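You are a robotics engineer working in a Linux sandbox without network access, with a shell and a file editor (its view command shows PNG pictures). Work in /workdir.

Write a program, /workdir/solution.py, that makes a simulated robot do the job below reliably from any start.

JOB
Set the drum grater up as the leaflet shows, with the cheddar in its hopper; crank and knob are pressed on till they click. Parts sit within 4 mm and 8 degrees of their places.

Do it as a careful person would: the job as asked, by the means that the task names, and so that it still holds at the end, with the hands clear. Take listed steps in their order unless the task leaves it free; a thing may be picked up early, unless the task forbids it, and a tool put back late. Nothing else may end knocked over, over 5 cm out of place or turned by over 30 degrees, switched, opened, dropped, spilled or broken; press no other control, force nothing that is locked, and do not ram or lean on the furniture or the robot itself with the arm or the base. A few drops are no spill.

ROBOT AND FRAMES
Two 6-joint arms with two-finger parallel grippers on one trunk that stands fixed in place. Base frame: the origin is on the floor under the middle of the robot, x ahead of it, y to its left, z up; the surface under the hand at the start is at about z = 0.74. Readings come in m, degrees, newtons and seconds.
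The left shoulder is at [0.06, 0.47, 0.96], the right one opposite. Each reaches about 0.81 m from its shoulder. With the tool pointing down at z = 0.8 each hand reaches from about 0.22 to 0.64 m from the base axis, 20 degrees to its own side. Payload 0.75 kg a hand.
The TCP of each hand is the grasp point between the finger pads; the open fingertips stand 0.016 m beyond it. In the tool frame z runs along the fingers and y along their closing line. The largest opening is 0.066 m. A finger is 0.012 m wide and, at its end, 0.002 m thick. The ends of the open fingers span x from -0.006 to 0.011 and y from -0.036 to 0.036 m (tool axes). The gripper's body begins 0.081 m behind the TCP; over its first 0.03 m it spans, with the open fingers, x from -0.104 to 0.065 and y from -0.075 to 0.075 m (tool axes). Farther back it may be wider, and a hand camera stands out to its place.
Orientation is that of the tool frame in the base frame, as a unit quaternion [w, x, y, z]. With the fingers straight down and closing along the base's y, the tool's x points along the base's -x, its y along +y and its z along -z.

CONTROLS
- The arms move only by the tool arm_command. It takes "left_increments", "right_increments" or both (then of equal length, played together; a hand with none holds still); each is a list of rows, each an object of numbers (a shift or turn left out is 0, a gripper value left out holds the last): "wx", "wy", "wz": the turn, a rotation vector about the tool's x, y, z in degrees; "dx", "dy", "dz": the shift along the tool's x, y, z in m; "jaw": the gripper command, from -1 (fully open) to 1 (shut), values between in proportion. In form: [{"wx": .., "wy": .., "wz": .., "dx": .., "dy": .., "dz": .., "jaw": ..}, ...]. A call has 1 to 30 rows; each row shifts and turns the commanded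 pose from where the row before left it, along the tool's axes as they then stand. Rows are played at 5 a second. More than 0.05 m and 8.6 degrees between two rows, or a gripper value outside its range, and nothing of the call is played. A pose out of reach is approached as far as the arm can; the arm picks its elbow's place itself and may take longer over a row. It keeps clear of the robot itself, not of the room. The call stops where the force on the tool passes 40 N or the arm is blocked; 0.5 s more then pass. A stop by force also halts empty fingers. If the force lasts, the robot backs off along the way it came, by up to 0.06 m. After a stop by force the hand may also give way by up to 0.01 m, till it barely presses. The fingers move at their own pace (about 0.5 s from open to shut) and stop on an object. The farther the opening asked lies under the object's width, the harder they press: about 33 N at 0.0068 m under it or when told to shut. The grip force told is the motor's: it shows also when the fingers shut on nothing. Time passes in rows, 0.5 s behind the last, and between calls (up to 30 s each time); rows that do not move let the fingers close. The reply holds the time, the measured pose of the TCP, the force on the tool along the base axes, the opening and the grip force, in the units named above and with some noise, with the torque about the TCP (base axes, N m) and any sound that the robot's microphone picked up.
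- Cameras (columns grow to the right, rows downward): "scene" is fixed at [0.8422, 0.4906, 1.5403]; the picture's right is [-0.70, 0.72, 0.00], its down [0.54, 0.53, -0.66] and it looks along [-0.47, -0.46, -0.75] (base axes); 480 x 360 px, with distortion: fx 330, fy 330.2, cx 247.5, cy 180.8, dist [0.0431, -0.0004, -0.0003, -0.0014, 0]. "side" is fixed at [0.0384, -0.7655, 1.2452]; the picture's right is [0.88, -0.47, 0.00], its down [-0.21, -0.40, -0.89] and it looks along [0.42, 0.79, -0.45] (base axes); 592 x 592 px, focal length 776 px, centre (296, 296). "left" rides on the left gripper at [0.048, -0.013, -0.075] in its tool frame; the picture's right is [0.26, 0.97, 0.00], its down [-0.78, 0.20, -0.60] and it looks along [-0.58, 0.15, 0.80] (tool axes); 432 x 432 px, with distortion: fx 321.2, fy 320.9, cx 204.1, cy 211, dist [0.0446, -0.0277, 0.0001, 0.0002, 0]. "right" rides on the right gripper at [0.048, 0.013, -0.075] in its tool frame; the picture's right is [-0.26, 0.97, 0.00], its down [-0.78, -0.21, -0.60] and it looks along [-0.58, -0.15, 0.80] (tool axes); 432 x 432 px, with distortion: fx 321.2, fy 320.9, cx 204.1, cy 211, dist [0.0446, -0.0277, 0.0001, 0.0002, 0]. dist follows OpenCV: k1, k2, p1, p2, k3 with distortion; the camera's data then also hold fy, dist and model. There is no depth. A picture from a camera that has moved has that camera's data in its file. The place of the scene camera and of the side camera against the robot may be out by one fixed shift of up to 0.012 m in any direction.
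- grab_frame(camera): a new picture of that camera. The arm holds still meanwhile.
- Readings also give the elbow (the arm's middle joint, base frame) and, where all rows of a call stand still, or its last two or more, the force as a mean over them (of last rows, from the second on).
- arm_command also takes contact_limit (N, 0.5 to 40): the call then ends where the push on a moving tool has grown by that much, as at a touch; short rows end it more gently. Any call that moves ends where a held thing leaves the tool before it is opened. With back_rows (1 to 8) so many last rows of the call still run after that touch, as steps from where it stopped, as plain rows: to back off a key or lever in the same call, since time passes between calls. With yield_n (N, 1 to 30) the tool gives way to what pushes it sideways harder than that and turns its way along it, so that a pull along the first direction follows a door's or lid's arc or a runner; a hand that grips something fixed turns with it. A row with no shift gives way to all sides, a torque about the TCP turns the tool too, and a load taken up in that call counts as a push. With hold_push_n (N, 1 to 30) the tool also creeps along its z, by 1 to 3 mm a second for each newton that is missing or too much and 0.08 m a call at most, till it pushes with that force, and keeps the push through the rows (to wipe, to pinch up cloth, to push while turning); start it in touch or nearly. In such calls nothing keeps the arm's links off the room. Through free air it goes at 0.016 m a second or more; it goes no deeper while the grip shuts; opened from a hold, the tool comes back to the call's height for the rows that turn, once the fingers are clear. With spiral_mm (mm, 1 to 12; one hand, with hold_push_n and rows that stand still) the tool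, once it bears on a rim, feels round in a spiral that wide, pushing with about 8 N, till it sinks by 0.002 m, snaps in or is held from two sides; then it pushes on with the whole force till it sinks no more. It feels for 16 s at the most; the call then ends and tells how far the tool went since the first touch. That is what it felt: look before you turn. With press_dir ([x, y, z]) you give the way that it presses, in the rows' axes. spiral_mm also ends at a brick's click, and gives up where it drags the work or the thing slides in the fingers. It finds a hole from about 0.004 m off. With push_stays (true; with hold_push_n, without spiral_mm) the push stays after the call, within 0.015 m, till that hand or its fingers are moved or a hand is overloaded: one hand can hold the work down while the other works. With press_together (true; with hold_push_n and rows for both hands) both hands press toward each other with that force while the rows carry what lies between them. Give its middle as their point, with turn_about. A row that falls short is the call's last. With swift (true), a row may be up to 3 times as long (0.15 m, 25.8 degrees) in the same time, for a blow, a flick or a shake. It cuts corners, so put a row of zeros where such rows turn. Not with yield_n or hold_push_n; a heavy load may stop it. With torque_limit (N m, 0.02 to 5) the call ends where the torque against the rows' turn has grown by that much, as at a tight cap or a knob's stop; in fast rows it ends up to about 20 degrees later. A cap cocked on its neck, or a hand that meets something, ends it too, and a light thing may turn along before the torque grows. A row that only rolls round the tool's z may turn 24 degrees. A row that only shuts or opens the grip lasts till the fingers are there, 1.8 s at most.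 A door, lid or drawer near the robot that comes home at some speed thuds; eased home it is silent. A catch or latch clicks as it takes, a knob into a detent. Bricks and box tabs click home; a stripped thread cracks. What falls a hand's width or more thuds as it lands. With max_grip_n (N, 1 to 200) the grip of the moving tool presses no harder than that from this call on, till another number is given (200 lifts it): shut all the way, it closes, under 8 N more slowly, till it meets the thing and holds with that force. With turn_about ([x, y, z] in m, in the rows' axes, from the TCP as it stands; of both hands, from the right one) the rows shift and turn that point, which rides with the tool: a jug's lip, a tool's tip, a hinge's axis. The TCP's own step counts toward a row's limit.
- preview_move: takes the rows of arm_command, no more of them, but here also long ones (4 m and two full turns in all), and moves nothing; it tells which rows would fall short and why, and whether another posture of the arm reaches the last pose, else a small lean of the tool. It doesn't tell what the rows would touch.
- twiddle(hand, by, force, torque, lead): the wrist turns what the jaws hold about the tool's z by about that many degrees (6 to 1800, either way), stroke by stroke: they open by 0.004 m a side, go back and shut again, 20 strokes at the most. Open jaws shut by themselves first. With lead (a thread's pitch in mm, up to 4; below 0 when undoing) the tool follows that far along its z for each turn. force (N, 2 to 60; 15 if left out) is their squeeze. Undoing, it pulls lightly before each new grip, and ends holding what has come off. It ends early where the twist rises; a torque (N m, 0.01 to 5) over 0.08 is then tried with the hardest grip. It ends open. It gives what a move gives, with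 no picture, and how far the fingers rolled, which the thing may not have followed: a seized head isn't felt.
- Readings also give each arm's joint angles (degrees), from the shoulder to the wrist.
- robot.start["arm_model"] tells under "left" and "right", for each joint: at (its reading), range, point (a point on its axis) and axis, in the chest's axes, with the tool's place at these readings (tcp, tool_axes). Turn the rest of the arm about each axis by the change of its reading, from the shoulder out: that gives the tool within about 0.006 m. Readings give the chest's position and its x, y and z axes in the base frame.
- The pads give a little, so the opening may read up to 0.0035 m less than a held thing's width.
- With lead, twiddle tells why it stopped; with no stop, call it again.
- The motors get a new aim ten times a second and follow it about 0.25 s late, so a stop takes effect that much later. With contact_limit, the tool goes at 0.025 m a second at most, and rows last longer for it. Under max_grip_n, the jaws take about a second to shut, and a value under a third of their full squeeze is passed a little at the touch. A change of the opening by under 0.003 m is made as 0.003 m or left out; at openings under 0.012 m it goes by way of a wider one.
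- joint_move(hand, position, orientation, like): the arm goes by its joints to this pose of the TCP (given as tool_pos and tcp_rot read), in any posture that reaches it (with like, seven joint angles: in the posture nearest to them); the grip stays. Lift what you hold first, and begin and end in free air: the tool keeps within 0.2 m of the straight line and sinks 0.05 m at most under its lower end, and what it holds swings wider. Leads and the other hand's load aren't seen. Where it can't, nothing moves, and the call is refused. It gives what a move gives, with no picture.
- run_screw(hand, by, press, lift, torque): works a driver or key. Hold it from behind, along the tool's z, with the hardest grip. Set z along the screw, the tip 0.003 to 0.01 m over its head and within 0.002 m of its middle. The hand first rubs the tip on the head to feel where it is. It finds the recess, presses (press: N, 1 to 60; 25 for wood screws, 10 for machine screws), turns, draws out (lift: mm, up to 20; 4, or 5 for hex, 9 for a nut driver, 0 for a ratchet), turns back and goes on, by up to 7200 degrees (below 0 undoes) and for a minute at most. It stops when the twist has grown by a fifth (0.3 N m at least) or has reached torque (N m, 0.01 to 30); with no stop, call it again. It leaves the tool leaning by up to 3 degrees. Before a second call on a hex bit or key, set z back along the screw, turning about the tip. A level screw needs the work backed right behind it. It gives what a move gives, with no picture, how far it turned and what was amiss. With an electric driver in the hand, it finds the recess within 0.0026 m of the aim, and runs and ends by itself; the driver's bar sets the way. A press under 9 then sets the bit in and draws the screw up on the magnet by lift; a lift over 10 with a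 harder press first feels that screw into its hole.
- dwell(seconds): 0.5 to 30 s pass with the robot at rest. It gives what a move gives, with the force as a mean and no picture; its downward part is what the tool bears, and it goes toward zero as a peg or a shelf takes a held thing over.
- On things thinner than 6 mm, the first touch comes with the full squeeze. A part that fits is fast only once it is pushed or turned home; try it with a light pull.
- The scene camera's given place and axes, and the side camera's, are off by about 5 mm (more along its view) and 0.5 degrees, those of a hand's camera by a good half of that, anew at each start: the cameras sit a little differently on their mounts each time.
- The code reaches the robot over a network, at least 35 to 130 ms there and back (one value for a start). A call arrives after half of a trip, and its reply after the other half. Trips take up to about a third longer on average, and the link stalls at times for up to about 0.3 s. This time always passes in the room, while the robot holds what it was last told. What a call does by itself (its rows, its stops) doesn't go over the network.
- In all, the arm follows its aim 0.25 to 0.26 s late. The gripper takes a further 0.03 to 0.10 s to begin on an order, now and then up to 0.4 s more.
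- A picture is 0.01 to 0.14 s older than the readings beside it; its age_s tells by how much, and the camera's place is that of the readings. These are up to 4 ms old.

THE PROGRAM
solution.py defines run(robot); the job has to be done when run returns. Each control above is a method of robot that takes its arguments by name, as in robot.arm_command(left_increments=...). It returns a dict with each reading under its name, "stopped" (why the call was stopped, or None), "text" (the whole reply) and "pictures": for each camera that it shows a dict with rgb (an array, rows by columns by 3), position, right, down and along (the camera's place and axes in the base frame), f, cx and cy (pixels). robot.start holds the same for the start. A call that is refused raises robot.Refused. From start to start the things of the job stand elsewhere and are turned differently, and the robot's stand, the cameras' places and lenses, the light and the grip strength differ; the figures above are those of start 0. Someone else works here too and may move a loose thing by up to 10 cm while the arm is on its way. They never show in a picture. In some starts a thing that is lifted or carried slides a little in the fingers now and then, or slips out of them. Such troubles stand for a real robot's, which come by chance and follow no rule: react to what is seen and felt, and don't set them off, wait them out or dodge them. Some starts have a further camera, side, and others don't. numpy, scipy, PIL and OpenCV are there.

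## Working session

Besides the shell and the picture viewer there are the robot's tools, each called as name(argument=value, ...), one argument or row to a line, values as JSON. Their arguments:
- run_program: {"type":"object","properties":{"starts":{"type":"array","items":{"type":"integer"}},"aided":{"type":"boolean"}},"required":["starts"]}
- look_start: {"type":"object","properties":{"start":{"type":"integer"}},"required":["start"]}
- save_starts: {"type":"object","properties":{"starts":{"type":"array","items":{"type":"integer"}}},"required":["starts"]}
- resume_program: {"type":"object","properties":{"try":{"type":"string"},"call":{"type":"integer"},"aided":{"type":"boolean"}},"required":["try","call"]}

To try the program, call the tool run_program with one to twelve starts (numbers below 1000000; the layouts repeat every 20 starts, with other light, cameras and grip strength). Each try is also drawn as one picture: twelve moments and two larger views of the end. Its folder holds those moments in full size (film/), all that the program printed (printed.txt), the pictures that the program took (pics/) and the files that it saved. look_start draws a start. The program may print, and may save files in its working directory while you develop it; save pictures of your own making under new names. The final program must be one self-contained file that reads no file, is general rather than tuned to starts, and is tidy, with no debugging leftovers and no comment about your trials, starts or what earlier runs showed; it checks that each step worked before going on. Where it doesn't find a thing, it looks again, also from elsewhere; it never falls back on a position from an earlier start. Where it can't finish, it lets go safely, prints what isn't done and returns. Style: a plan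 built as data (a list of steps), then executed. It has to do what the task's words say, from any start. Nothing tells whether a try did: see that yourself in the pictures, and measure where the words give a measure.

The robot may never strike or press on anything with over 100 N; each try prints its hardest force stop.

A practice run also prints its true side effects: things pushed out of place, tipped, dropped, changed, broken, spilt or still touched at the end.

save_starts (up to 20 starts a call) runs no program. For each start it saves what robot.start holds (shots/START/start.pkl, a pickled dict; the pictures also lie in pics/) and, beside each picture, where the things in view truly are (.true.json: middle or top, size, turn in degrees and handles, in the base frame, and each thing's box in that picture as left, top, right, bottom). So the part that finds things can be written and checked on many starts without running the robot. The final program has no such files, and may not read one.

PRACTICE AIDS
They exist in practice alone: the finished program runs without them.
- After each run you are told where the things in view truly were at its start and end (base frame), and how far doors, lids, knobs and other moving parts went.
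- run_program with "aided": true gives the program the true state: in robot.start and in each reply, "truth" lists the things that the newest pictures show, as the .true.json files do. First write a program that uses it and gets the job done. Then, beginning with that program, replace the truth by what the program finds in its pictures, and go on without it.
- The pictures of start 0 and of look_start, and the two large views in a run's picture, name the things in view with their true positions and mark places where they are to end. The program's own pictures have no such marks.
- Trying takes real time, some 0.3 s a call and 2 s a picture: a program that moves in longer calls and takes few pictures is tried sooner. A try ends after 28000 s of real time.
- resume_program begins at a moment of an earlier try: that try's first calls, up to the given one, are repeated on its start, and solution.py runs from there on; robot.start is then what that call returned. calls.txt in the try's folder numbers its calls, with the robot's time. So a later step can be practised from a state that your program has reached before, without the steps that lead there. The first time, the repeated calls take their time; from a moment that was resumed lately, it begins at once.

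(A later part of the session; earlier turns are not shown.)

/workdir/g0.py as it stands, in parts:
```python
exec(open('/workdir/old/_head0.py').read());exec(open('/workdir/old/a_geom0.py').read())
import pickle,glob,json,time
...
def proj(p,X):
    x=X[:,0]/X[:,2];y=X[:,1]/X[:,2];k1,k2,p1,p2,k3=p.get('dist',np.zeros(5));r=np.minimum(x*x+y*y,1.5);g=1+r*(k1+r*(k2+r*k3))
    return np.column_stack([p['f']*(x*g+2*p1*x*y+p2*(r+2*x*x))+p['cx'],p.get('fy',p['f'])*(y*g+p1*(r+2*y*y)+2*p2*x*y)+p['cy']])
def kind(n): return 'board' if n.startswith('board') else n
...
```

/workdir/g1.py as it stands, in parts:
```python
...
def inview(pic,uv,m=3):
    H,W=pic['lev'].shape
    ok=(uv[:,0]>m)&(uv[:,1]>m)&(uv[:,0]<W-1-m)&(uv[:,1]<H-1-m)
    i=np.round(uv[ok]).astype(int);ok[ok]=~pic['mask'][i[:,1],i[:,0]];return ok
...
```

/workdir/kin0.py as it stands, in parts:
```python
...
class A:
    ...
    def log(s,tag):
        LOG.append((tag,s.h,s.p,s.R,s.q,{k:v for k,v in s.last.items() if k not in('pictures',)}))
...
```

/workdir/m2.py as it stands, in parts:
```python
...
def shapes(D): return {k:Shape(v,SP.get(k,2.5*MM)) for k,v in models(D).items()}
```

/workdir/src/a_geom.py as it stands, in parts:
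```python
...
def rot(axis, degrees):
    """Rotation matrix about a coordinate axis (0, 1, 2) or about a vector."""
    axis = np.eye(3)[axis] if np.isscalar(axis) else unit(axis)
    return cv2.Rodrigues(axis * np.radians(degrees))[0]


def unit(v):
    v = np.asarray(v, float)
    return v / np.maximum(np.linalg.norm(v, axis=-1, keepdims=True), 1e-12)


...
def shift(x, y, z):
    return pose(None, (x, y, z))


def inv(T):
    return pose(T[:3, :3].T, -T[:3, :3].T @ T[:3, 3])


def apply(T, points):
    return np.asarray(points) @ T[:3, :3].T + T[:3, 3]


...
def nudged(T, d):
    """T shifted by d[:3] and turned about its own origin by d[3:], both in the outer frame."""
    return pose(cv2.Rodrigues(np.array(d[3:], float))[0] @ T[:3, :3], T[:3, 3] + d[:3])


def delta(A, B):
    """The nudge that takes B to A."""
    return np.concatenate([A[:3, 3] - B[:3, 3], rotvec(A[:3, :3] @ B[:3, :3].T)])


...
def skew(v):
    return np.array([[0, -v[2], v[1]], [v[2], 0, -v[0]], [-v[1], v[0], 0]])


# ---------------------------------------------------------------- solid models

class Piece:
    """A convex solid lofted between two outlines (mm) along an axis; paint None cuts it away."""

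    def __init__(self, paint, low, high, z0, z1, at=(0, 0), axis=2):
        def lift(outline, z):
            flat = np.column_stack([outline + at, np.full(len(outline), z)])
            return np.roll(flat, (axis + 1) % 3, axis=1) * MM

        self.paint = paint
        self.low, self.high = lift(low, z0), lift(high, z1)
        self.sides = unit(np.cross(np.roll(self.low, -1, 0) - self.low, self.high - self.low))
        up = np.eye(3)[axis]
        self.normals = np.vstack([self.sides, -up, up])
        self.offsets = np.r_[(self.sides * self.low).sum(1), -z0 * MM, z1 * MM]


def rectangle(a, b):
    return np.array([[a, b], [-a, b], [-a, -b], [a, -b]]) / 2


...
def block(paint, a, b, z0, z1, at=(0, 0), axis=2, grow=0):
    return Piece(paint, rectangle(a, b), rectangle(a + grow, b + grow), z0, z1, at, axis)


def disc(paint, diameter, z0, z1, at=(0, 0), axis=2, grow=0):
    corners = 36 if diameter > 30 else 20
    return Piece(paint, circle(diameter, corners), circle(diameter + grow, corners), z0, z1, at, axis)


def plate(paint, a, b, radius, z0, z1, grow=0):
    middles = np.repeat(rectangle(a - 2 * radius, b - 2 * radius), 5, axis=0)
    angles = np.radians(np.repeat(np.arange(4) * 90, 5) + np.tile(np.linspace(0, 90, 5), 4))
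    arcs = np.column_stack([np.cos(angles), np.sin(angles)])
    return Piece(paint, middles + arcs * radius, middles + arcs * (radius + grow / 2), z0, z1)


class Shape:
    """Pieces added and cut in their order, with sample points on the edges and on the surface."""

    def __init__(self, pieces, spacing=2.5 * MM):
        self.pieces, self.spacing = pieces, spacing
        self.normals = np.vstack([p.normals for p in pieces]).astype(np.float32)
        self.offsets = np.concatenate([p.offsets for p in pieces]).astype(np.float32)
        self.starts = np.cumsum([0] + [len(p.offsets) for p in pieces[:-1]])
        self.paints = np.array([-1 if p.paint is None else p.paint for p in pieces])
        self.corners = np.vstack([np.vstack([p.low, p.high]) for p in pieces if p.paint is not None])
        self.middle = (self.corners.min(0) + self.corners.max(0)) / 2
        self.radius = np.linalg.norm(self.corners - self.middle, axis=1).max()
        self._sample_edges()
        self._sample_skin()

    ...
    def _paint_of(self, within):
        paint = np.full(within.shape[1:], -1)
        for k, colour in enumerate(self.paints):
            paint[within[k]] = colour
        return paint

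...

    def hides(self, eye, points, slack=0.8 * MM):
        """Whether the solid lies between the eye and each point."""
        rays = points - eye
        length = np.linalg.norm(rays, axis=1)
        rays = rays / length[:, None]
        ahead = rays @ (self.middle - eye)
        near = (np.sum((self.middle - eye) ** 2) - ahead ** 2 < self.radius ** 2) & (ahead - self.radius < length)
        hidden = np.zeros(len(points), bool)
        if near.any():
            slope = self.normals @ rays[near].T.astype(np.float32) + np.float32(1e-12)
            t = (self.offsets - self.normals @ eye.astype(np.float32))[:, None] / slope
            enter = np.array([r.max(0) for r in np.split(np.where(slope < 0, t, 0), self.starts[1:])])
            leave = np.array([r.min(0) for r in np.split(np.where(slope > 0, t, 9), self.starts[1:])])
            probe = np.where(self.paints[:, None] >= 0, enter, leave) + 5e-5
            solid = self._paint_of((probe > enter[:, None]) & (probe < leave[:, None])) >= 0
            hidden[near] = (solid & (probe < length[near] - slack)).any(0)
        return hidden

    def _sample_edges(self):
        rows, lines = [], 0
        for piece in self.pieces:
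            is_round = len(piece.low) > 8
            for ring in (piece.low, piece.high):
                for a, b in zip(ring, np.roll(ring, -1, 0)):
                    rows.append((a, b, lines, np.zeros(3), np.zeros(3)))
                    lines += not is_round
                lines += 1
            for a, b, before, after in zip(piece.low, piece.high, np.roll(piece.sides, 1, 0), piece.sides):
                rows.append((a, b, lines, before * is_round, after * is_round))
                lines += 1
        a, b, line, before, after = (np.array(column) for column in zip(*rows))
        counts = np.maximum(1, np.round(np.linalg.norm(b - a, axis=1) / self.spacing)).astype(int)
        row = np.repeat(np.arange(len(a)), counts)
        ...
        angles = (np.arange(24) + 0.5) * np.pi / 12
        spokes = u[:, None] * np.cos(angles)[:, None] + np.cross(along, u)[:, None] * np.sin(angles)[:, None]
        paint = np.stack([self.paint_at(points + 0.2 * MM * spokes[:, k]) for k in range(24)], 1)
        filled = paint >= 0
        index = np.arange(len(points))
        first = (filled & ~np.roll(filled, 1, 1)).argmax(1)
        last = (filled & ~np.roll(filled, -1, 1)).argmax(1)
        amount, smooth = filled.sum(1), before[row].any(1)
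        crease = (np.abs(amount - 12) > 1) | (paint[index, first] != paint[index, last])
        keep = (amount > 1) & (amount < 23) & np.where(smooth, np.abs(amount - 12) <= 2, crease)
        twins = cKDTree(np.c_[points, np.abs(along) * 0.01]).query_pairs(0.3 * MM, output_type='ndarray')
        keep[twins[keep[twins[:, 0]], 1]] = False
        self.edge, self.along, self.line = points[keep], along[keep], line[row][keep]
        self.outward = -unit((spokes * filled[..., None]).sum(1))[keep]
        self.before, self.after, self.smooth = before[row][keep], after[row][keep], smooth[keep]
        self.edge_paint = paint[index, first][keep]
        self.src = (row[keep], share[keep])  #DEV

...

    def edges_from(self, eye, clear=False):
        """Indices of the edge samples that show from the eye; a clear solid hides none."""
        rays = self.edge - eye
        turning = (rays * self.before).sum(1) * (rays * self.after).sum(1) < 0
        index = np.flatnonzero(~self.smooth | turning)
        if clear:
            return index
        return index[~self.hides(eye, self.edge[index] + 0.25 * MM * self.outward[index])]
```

View /workdir/v/a.png

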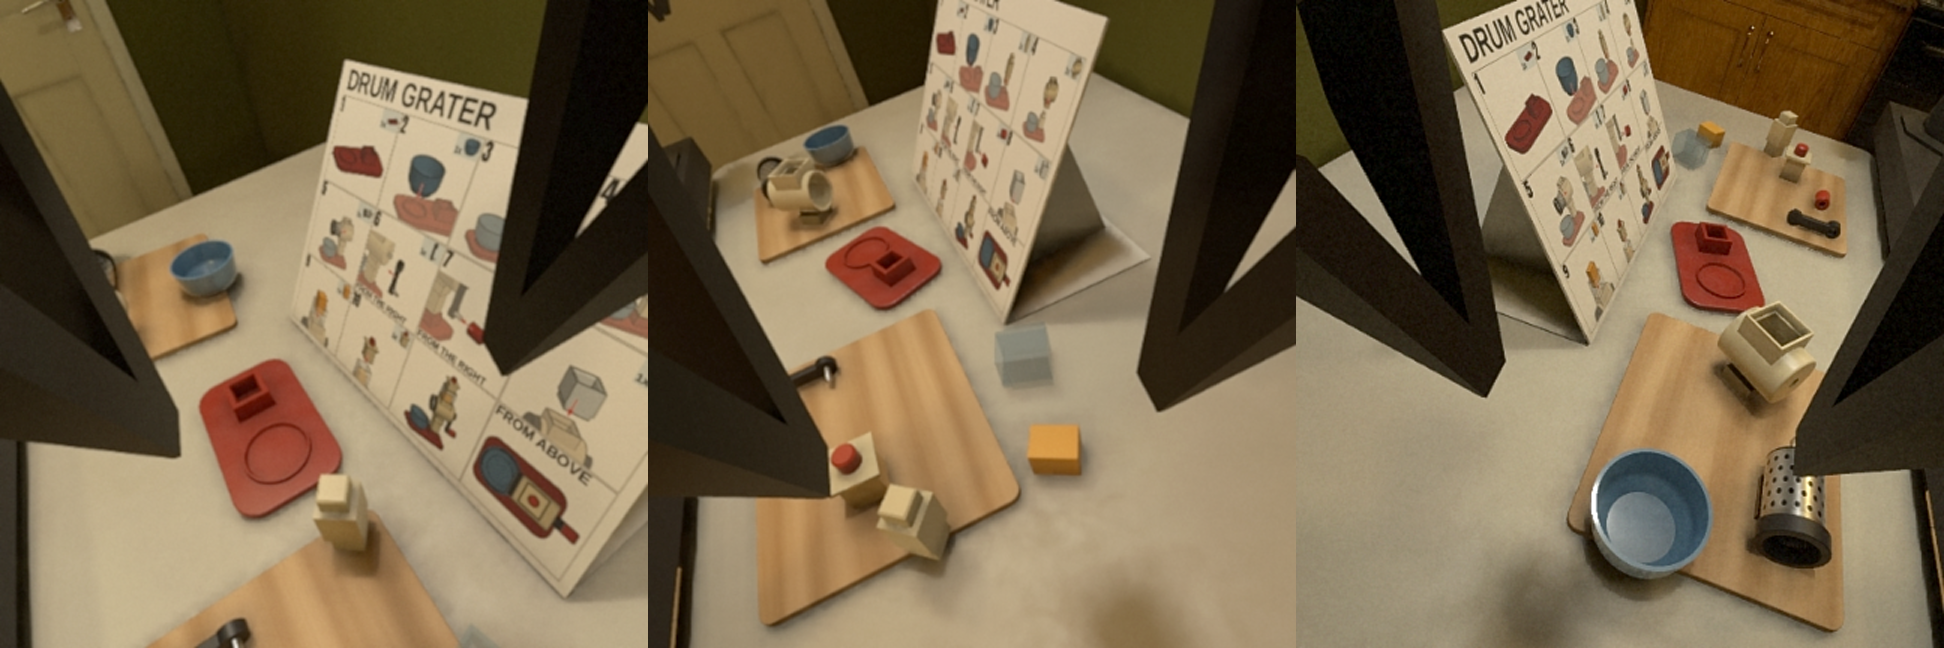

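```bash
cd /workdir && cat > src/_head.py <<'E'
"""Sets the drum grater up as its leaflet shows.

The hand cameras find the parts by matching solid models to their pictures. One filter holds the
parts' poses together with the errors of the arms and cameras, so every look also calibrates the
robot. PLAN, at the end of the file, lists the steps; each is checked before the next begins.
"""
from collections import namedtuple
from functools import cached_property
from itertools import product

import cv2
import numpy as np
from scipy.optimize import least_squares
from scipy.spatial import cKDTree
from scipy.spatial.transform import Rotation

MM, DEG = 0.001, np.pi / 180
X, Y, Z = np.eye(3)
TABLE, WOOD, RED, CREAM, ORANGE, BLUE, BLACK, STEEL, GLASS, PAPER = range(10)


class Trouble(Exception):
    """An attempt at a step did not work out."""

E
python3 - <<'E'
s=open('/workdir/old/a_geom0.py').read()
s=s.replace('''# ---------------------------------------------------------------- solid models
''','''def adjoint(T):
    """Carries a twist (shift, turn) from the frame T into the outer frame."""
    A = np.zeros((6, 6))
    A[:3, :3] = A[3:, 3:] = T[:3, :3]
    A[:3, 3:] = skew(T[:3, 3]) @ T[:3, :3]
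    return A


def spread(mm, degrees):
    """Six standard deviations: of a shift and of a turn, each one number or three."""
    return np.r_[np.ones(3) * mm * MM, np.ones(3) * degrees * DEG]


def about(point, R):
    """The turn R about a point."""
    return pose(R, point - R @ point)


def frame(p, z, y=None):
    """A frame at p with the given z axis, its y as near to the given one as can be."""
    z = unit(z)
    x = unit(np.cross(np.eye(3)[np.abs(z).argmin()] if y is None else y, z))
    return pose(np.column_stack([x, np.cross(z, x), z]), p)


def stacked(R, p):
    T = np.tile(np.eye(4), (len(R), 1, 1))
    T[:, :3, :3], T[:, :3, 3] = R, p
    return T


def sphere(n):
    z, a = 1 - (2 * np.arange(n) + 1) / n, np.arange(n) * np.pi * (3 - np.sqrt(5))
    return np.column_stack([np.sqrt(1 - z * z) * np.cos(a), np.sqrt(1 - z * z) * np.sin(a), z])


ASPECTS = sphere(200)


# ---------------------------------------------------------------- solid models
''')
s=s.replace("def __init__(self, paint, low, high, z0, z1, at=(0, 0), axis=2):","def __init__(self, paint, low, high, z0, z1, at=(0, 0), axis=2, soft=False):").replace("        self.paint = paint\n","        self.paint, self.soft = paint, soft\n")
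a=s.index("def plate(");b=s.index("class Shape")
s=s[:a]+'''def plate(paint, a, b, radius, z0, z1):
    """A slab with round corners and soft edges, which show only in its outline."""
    middles = np.repeat(rectangle(a - 2 * radius, b - 2 * radius), 5, axis=0)
    angles = np.radians(np.repeat(np.arange(4) * 90, 5) + np.tile(np.linspace(0, 90, 5), 4))
    outline = middles + radius * np.column_stack([np.cos(angles), np.sin(angles)])
    return Piece(paint, outline, outline, z0, z1, soft=True)


def wedge(paint, low, high):
    """A solid between two rectangles, each given as x0, x1, y0, y1, z."""
    ends = [np.array([[x1, y1], [x0, y1], [x0, y0], [x1, y0]], float) for x0, x1, y0, y1, _ in (low, high)]
    return Piece(paint, *ends, low[4], high[4])


'''+s[b:]
a=s.index("    def hides(");b=s.index("    def _sample_edges")
s=s[:a]+'''    def cast(self, eye, rays, reach=9.0):
        """The distance at which each ray meets the solid (9 where it does not), and the paint there."""
        ahead = rays @ (self.middle - eye)
        near = (np.sum((self.middle - eye) ** 2) - ahead ** 2 < self.radius ** 2) & (ahead - self.radius < reach)
        distance, paint = np.full(len(rays), 9.0), np.full(len(rays), -1)
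        if near.any():
            slope = self.normals @ rays[near].T.astype(np.float32) + np.float32(1e-12)
            t = (self.offsets - self.normals @ eye.astype(np.float32))[:, None] / slope
            enter = np.array([r.max(0) for r in np.split(np.where(slope < 0, t, 0), self.starts[1:])])
            leave = np.array([r.min(0) for r in np.split(np.where(slope > 0, t, 9), self.starts[1:])])
            probe = np.where(self.paints[:, None] >= 0, enter, leave) + 5e-5
            paints = self._paint_of((probe > enter[:, None]) & (probe < leave[:, None]))
            probe[paints < 0] = 9
            distance[near], paint[near] = probe.min(0), paints[probe.argmin(0), np.arange(near.sum())]
        return distance, paint

    def hides(self, eye, points):
        """Whether the solid lies between the eye and each point."""
        length = np.linalg.norm(points - eye, axis=1)
        return self.cast(eye, (points - eye) / length[:, None], length)[0] < length - 0.8 * MM

'''+s[b:]
s=s.replace('''            for ring in (piece.low, piece.high):
                for a, b in zip(ring, np.roll(ring, -1, 0)):
                    rows.append((a, b, lines, np.zeros(3), np.zeros(3)))''','''            for ring, cap in zip((piece.low, piece.high), piece.normals[-2:]):
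                for a, b, side in zip(ring, np.roll(ring, -1, 0), piece.sides):
                    rows.append((a, b, lines, side * piece.soft, cap * piece.soft))''')
s=s.replace("np.where(smooth, np.abs(amount - 12) <= 2, crease)","np.where(gentle, np.abs(amount - 12) <= 2, crease)").replace("        crease = (np.abs","        gentle = (before * after).sum(1)[row] > 0.5\n        crease = (np.abs")
s=s.replace("        self.edge_paint = paint[index, first][keep]\n","")
s=s.replace("def __init__(self, pieces, spacing=2.5 * MM):\n        self.pieces, self.spacing = pieces, spacing","def __init__(self, *pieces, spacing=2.5):\n        self.pieces, self.spacing = pieces, spacing * MM")
a=s.index("    def edges_from")
s=s[:a]+'''    def edges_from(self, eye):
        """Indices of the edge samples that show from the eye; glass hides none."""
        rays = self.edge - eye
        turning = (rays * self.before).sum(1) * (rays * self.after).sum(1) < 0
        index = np.flatnonzero(~self.smooth | turning)
        if self.paints[0] == GLASS:
            return index
        return index[~self.hides(eye, self.edge[index] + 0.25 * MM * self.outward[index])]

    @cached_property
    def aspects(self):
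        """For each of ASPECTS, a fixed number of the edge and surface samples that show from there."""
        def evenly(index, weight, n):
            total = np.cumsum(weight)
            return index[np.searchsorted(total, (np.arange(n) + 0.5) / n * total[-1])]

        edges, skins = [], []
        for way in ASPECTS:
            eye = self.middle + way * (0.22 + self.radius)
            index = self.edges_from(eye)
            edges.append(evenly(index, np.sqrt(1.001 - (self.along[index] @ way) ** 2), 64))
            index = np.flatnonzero(self.skin_normal[:400] @ way > 0)
            hidden = self.hides(eye, self.skin[index] + 0.25 * MM * self.skin_normal[index])
            skins.append(evenly(index, self.skin_normal[index] @ way * (1.001 - hidden), 32))
        return np.array(edges), np.array(skins)


'''
open('/workdir/src/a_geom.py','w').write('\n'+s)
E
cat > src/b_models.py <<'E'
# ---------------------------------------------------------------- the things

TABLE_TOP, BOARD_TOP = 0.74, 0.752
BORE = dict(at=(0, 50), axis=0)
BOARD = Shape(plate(WOOD, 269, 229, 12, 0.5, 11.5), spacing=8)
SHAPES = {
    'left board': BOARD,
    'right board': BOARD,
    'leaflet': Shape(wedge(PAPER, (-96, -94, -210, 210, 2), (54, 56, -210, 210, 264)), spacing=12),
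    'base': Shape(plate(RED, 179.5, 111.5, 25, 0.5, 11.5),
                  disc(RED, 69, 11.5, 16, (-38, 0)), disc(None, 63.5, 11.5, 16, (-38, 0)),
                  block(RED, 40, 40, 11.5, 34, (40, 0)), block(None, 30, 30, 11.5, 34, (40, 0)), spacing=3.5),
    'bowl': Shape(disc(BLUE, 59, 0, 3.6), disc(BLUE, 59, 3.6, 8.7, grow=16), disc(BLUE, 75, 8.7, 17.4, grow=10),
                  disc(BLUE, 85, 17.4, 46, grow=7), disc(None, 58, 6, 17.4, grow=20),
                  disc(None, 78, 17.4, 46, grow=7.5), spacing=3.5),
    'post': Shape(block(CREAM, 26, 26, 0, 22), block(CREAM, 32, 32, 22, 62), block(CREAM, 22, 22, 62, 76.5),
                  block(CREAM, 22, 22, 76.5, 78, grow=-3)),
    'barrel': Shape(disc(CREAM, 60, -35, -24, **BORE), disc(CREAM, 60, -24, 24, **BORE),
                    disc(CREAM, 60, 24, 41.7, **BORE), disc(CREAM, 60, 41.7, 43, grow=-2.6, **BORE),
                    block(CREAM, 48, 48, 68, 92), block(CREAM, 38, 38, 0, 17), block(CREAM, 31, 24, 17, 26),
                    disc(None, 54.5, -35, 37, **BORE), disc(None, 13, 37, 43, **BORE),
                    block(None, 43.5, 43.5, 82, 92), block(None, 37, 37, 50, 82), block(None, 25, 25, 0, 16.5)),
    'drum': Shape(disc(BLACK, 58, 0, 14), disc(STEEL, 50, 14, 77), disc(BLACK, 50, 77, 79),
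                  disc(BLACK, 50, 79, 82, grow=-6), disc(STEEL, 10.5, 82, 94), block(STEEL, 8, 8, 94, 107),
                  disc(None, 44, 0, 75)),
    'crank': Shape(disc(BLACK, 24, 0, 16, (-31, 0)), disc(BLACK, 24, 0, 10, (31, 0)), block(BLACK, 62, 15, 0, 9.9),
                   disc(STEEL, 8, 10, 29.5, (31, 0)), block(None, 10.5, 10.5, 0, 16, (-31, 0)), spacing=2),
    'knob': Shape(disc(RED, 24, 0, 30), disc(RED, 24, 30, 33, grow=-6), disc(None, 10.7, 0, 21), spacing=1.5),
    'hopper': Shape(block(GLASS, 41.5, 41.5, 0, 10), block(GLASS, 46, 46, 10, 52), block(None, 36, 36, 0, 52)),
    'cheddar': Shape(block(ORANGE, 31.6, 31.6, 0.2, 41.8)),
    'pusher': Shape(block(CREAM, 34, 34, 0, 40), block(CREAM, 44, 44, 40, 44), disc(RED, 22, 44, 58),
                    disc(RED, 22, 58, 60, grow=-4)),
}
BOARDS = ('left board', 'right board')
ROUND = ('bowl', 'knob')
SQUARE = ('post', 'drum', 'hopper', 'cheddar', 'pusher')

# The ways in which a loose thing rests on a level surface, the usual one first.
UPRIGHT, LYING, UPTURNED = np.eye(3), rot(0, 90), rot(0, 180)
RESTS = {
    'leaflet': [UPRIGHT],
    'bowl': [UPRIGHT],
    'cheddar': [UPRIGHT, LYING],
    'drum': [LYING, UPRIGHT],
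    'crank': [LYING, rot(0, -90), UPRIGHT],
    'barrel': [UPRIGHT, LYING, rot(0, -90), UPTURNED],
    'pusher': [UPRIGHT, rot(0, 83)],
    'knob': [LYING, UPRIGHT, UPTURNED],
    'post': [UPRIGHT, LYING, UPTURNED],
    'hopper': [UPRIGHT, LYING, UPTURNED],
}


def twins(name, step=30):
    """The turns that leave a part looking and fitting the same."""
    angles = range(0, 360, step if name in ROUND else 90 if name in SQUARE else 360)
    turns = [pose(rot(2, a)) for a in angles]
    if name == 'cheddar':
        turns += [T @ about(SHAPES[name].middle, UPTURNED) for T in turns]
    return turns


def middle(name, T):
    return apply(T, SHAPES[name].middle)


E
cat > src/c_kin.py <<'E'
# ---------------------------------------------------------------- the arms' geometry

SIDES = {'left': -1, 'right': 1}
OTHER = {'left': 'right', 'right': 'left'}
SHOULDER = {side: np.array([0.06, -0.47 * sign, 0.96]) for side, sign in SIDES.items()}
UPPER_ARM, FOREARM, HAND = np.array([0.05955, 0, 0.3]), 0.3, 0.1997
LIMITS = np.radians([[-170, 170], [-100, 66], [25, 174], [-170, 170], [8, 122], [-170, 170]])
MOUNT = {'left': nudged(np.eye(4), np.array([0.0482, -0.0128, -0.0737, -0.5441, -0.4191, 1.2643])),
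         'right': nudged(np.eye(4), np.array([0.0482, 0.0128, -0.0737, -0.4481, -0.5829, 1.7591]))}
FINGER = Shape(wedge(BLACK, (-14.2, 16, 3.1, 16.4, -20), (-1.5, 8.4, -0.25, 1.15, 16.5)), spacing=1.5)
FINGER_HULL = Shape(wedge(BLACK, (-25, 23, 4.8, 29.5, -50), (-2, 9, -0.7, 1.6, 17.1)),
                    wedge(BLACK, (-28, 34, 1, 36, -80), (-24, 31, 1, 33, -43)), spacing=6)


def hinge(axis, angle):
    c, s = np.cos(angle), np.sin(angle)
    return np.array([[c, -s, 0], [s, c, 0], [0, 0, 1]] if axis == 2 else [[c, 0, s], [0, 1, 0], [-s, 0, c]])


def linkage(side, q):
    """The tool's pose, the joints' axes and a point on each axis."""
    sign, shoulder = SIDES[side], SHOULDER[side]
    waist = hinge(2, sign * q[0])
    forearm = waist @ hinge(1, q[1] + q[2]) @ hinge(2, sign * q[3])
    tool = forearm @ hinge(1, q[4]) @ hinge(2, sign * q[5])
    elbow = shoulder + waist @ hinge(1, q[1]) @ UPPER_ARM
    wrist = elbow + forearm[:, 2] * FOREARM
    axes = np.array([sign * Z, waist[:, 1], waist[:, 1], sign * forearm[:, 2], forearm[:, 1], sign * tool[:, 2]])
    return pose(tool, wrist + tool[:, 2] * HAND), axes, np.array([shoulder, shoulder, elbow, wrist, wrist, wrist])


def forward(side, q):
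    return linkage(side, q)[0]


def jacobian(side, q, point):
    """How a point that rides with the tool shifts, and the tool turns, with each joint."""
    _, axes, origins = linkage(side, q)
    return np.vstack([np.cross(axes, point - origins).T, axes.T])


def inverse(side, T):
    """The joint angles for a tool pose, elbow up; None where it is out of reach."""
    sign, upper = SIDES[side], np.hypot(UPPER_ARM[0], UPPER_ARM[2])
    wrist = T[:3, 3] - T[:3, 2] * HAND - SHOULDER[side]
    cosine = (wrist @ wrist - upper ** 2 - FOREARM ** 2) / (2 * upper * FOREARM)
    if abs(cosine) > 1:
        return None
    bend, crook, waist = np.arccos(cosine), np.arctan2(UPPER_ARM[0], UPPER_ARM[2]), np.arctan2(wrist[1], wrist[0])
    lift = (np.arctan2(np.hypot(wrist[0], wrist[1]), wrist[2])
            - np.arctan2(FOREARM * np.sin(bend), upper + FOREARM * cosine))
    M = (hinge(2, waist) @ hinge(1, lift + bend)).T @ T[:3, :3]
    return np.array([sign * waist, lift - crook, bend + crook, sign * np.arctan2(M[1, 2], M[0, 2]),
                     np.arctan2(np.hypot(M[0, 2], M[1, 2]), M[2, 2]), sign * np.arctan2(M[2, 1], -M[2, 0])])


def allowed(q):
    return q is not None and bool(np.all((q > LIMITS[:, 0]) & (q < LIMITS[:, 1])))


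def fingers(tool, gap):
    """The frames of the two fingers; the second is mirrored."""
    return [tool @ pose(np.diag([1.0, way, 1.0]), (0, way * gap / 2, 0)) for way in (1, -1)]


E
cat > src/d_belief.py <<'E'
# ---------------------------------------------------------------- what is known

Stance = namedtuple('Stance', 'q gap play')


class Belief:
    """A Kalman filter over a tree of poses.

    A thing hangs on the room (parent None), on a hand or on another thing. Each arm brings the
    errors of its stand, its joints and its camera mount, and some play that is new in every posture.
    """

    def __init__(self):
        self.names, self.parent, self.value, self.cov = [], {}, {}, np.zeros((0, 0))
        self.stances = {}
        for side in SIDES:
            self.add((side, 'stand'), shift(*SHOULDER[side]), spread(4, 0.3))
            self.add((side, 'joints'), np.zeros(6), np.radians([0.5, 0.6, 0.8, 2, 2, 2]))
            self.add((side, 'mount'), MOUNT[side], spread((1.6, 1.6, 3.8), 0.25))

    def __contains__(self, name):
        return name in self.value

    @property
    def things(self):
        return [name for name in self.names if name in SHAPES]

    def span(self, name):
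        first = 6 * self.names.index(name)
        return slice(first, first + 6)

    def add(self, name, value, sigma, parent=None):
        self.drop(name)
        self.names.append(name)
        self.parent[name], self.value[name] = parent, value
        self.cov = np.pad(self.cov, (0, 6))
        self.cov[-6:, -6:] = np.diag(sigma ** 2)

    def drop(self, name):
        if name in self:
            self.cov = np.delete(np.delete(self.cov, self.span(name), 0), self.span(name), 1)
            self.names.remove(name)
            del self.value[name], self.parent[name]

    def locate(self, name, stances=None):
        """The true pose of a thing, tool or camera, and how it twists with the filter's state."""
        stances = stances or self.stances
        if name is None:
            return np.eye(4), np.zeros((6, len(self.cov)))
        if name in SIDES:
            q, _, play = stances[name]
            q = q + self.value[name, 'joints']
            stand, A = self.locate((name, 'stand'), stances)
            stand = stand @ shift(*-SHOULDER[name])
            T = stand @ forward(name, q) @ self.value[play]
            A[:, self.span((name, 'joints'))] = adjoint(stand) @ jacobian(name, q, np.zeros(3))
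            A[:, self.span(play)] = adjoint(T)
            return T, A
        T, A = self.locate(name[0] if name[1] == 'mount' else self.parent[name], stances)
        T = T @ self.value[name]
        A[:, self.span(name)] = adjoint(T)
        return T, A

    def pose(self, name, stances=None):
        return self.locate(name, stances)[0]

    def tool_at(self, side, q):
        """Where the tool truly is at these joint readings."""
        return self.value[side, 'stand'] @ shift(*-SHOULDER[side]) @ forward(side, q + self.value[side, 'joints'])

    def joints_for(self, side, T):
        """The joint readings at which the tool truly is at T, or None."""
        q = inverse(side, shift(*SHOULDER[side]) @ inv(self.value[side, 'stand']) @ T)
        return q - self.value[side, 'joints'] if allowed(q) else None

    def carrier(self, name):
        """The hand that a thing rides with, or None."""
        while name is not None and name not in SIDES:
            name = self.parent[name]
        return name

    def hang(self, name, parent):
        """Hangs a thing on another parent where it is, with all that is known of it."""
        (T, A), (U, B) = self.locate(name), self.locate(parent)
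        change = np.eye(len(self.cov))
        change[self.span(name)] = adjoint(inv(T)) @ (A - B)
        self.cov = change @ self.cov @ change.T
        self.parent[name], self.value[name] = parent, inv(U) @ T

    def loosen(self, name, sigma, where=None):
        """The thing may have moved by sigma along and about the axes of a frame (its own middle by default)."""
        A = adjoint(shift(*SHAPES[name].middle) if where is None else inv(self.pose(name)) @ where)
        self.cov[self.span(name), self.span(name)] += A @ np.diag(sigma ** 2) @ A.T

    def tie(self, name, goal, where, sigma, against=None):
        """The thing is known to lie at the goal, to within sigma along and about the axes of a frame."""
        (T, A), (_, B) = self.locate(name), self.locate(against)
        rows = adjoint(inv(where)) @ (A - B) / sigma[:, None]
        miss = delta(inv(where) @ goal @ inv(T) @ where, np.eye(4)) / sigma
        self.sharpen(rows.T @ rows)
        self.correct(self.cov @ rows.T @ miss)

    def doubt(self, name, against, where, stances=None):
        """The covariance of one pose against another, in the axes of a frame."""
        A = adjoint(inv(where)) @ (self.locate(name, stances)[1] - self.locate(against, stances)[1])
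        return A @ self.cov @ A.T

    def sharpen(self, information):
        cov = np.linalg.solve(np.eye(len(self.cov)) + self.cov @ information, self.cov)
        self.cov = (cov + cov.T) / 2

    def correct(self, step):
        for name, d in zip(self.names, step.reshape(-1, 6)):
            value = self.value[name]
            self.value[name] = value + d if value.ndim == 1 else value @ nudged(np.eye(4), d)

    def copy(self):
        twin = Belief()
        twin.names, twin.parent, twin.value = list(self.names), dict(self.parent), dict(self.value)
        twin.cov, twin.stances = self.cov.copy(), dict(self.stances)
        return twin


E
cat > t11.py <<'E'
# first palette from fitted views
from m2 import *
from scipy.cluster.vq import kmeans2
views,Ps,D=pickle.load(open('b1.pkl','rb'))[:3];S=shapes(D);out={k:[] for k in range(9)}
for v in views[::2]:
    if v['sc']<.55: continue
    P=Ps[v['s']];C=v['C'];pic=v['pic'];im=cv2.GaussianBlur(pic['rgb'].astype(np.float32),(0,0),1)
    def see(W,n=None):
        ok=apply(inv(C),W)[:,2]>.05
        for m in P: Ti=inv(P[m]);ok&=~S[kind(m)].hides(apply(Ti,C[:3,3]),apply(Ti,W))
        uv=proj(pic,apply(inv(C),W));ok&=inview(pic,uv)&((uv[:,1]<105)|(np.abs(uv[:,0]-204)<85));i=uv[ok].round().astype(int);return im[i[:,1],i[:,0]],ok
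    g=np.mgrid[.25:.52:.02,-.6:.6:.02].reshape(2,-1).T;c,_=see(np.c_[g,np.full(len(g),.7401)])
    if len(c)<15: continue
    gain=np.array([160,140,102])/np.median(c,0);out[0].append(c*gain)
    for n in P:
        s=S[kind(n)];k=(s.skin_normal[:300]*unit(apply(inv(P[n]),C[:3,3])-s.skin[:300])).sum(1)>np.random.rand(len(s.skin[:300]))
        c,ok=see(apply(P[n],s.skin[:300][k]+s.skin_normal[:300][k]*3e-4))
        for p in set(s.skin_paint): out[p].append(c[s.skin_paint[:300][k][ok]==p]*gain)
M=np.array([[0,1/.25,0],[1/.07,-1/.07,0],[0,-1/.07,1/.07]])
for k in out:
    c=np.vstack(out[k]);m,l=kmeans2(np.log(c+12)@M.T,5,minit='++',seed=0);print(k,[(tuple(int(x) for x in np.exp(np.linalg.solve(M,a))-12),int(100*np.mean(l==i))) for i,a in enumerate(m)])
E
python3 t11.py
```

```text
Traceback (most recent call last):
  File "/workdir/t11.py", line 12, in <module>
    g=np.mgrid[.25:.52:.02,-.6:.6:.02].reshape(2,-1).T;c,_=see(np.c_[g,np.full(len(g),.7401)])
                                                           ~~~^^^^^^^^^^^^^^^^^^^^^^^^^^^^^^^^
  File "/workdir/t11.py", line 11, in see
    uv=proj(pic,apply(inv(C),W));ok&=inview(pic,uv)&((uv[:,1]<105)|(np.abs(uv[:,0]-204)<85));i=uv[ok].round().astype(int);return im[i[:,1],i[:,0]],ok
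                                     ~~~~~~^^^^^^^^
  File "/workdir/g1.py", line 32, in inview
    H,W=pic['lev'].shape
        ~~~^^^^^^^
KeyError: 'lev'
```

```bash
cd /workdir && sed -i "s/pic=v\['pic'\];im=/pic=dict(v['pic']);prep(pic);im=/" t11.py && python3 t11.py
```

```text
0 [((155, 136, 98), 91), ((83, 45, 3), 0), ((17, 11, 5), 1), ((37, 23, 4), 1), ((76, 59, 31), 4)]
1 [((67, 43, 17), 6), ((131, 91, 47), 33), ((163, 120, 69), 37), ((139, 111, 76), 1), ((116, 83, 48), 20)]
2 [((98, 26, 10), 40), ((79, 28, 9), 18), ((122, 44, 27), 23), ((78, 38, 22), 10), ((136, 90, 69), 6)]
3 [((59, 42, 19), 12), ((149, 124, 81), 18), ((85, 57, 22), 18), ((98, 69, 32), 26), ((112, 86, 49), 24)]
4 [((107, 60, 9), 22), ((103, 54, 5), 10), ((142, 93, 35), 18), ((180, 118, 35), 32), ((85, 47, 8), 16)]
5 [((53, 66, 69), 19), ((65, 53, 33), 11), ((24, 33, 34), 32), ((67, 67, 60), 16), ((36, 50, 55), 20)]
6 [((66, 48, 26), 12), ((22, 17, 10), 17), ((27, 17, 7), 45), ((30, 34, 33), 0), ((55, 48, 37), 24)]
7 [((97, 76, 48), 25), ((8, 6, 4), 5), ((162, 149, 127), 16), ((87, 60, 29), 17), ((64, 55, 40), 34)]
8 [((112, 85, 49), 15), ((109, 106, 84), 16), ((103, 90, 64), 23), ((98, 78, 49), 20), ((117, 96, 63), 25)]
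```

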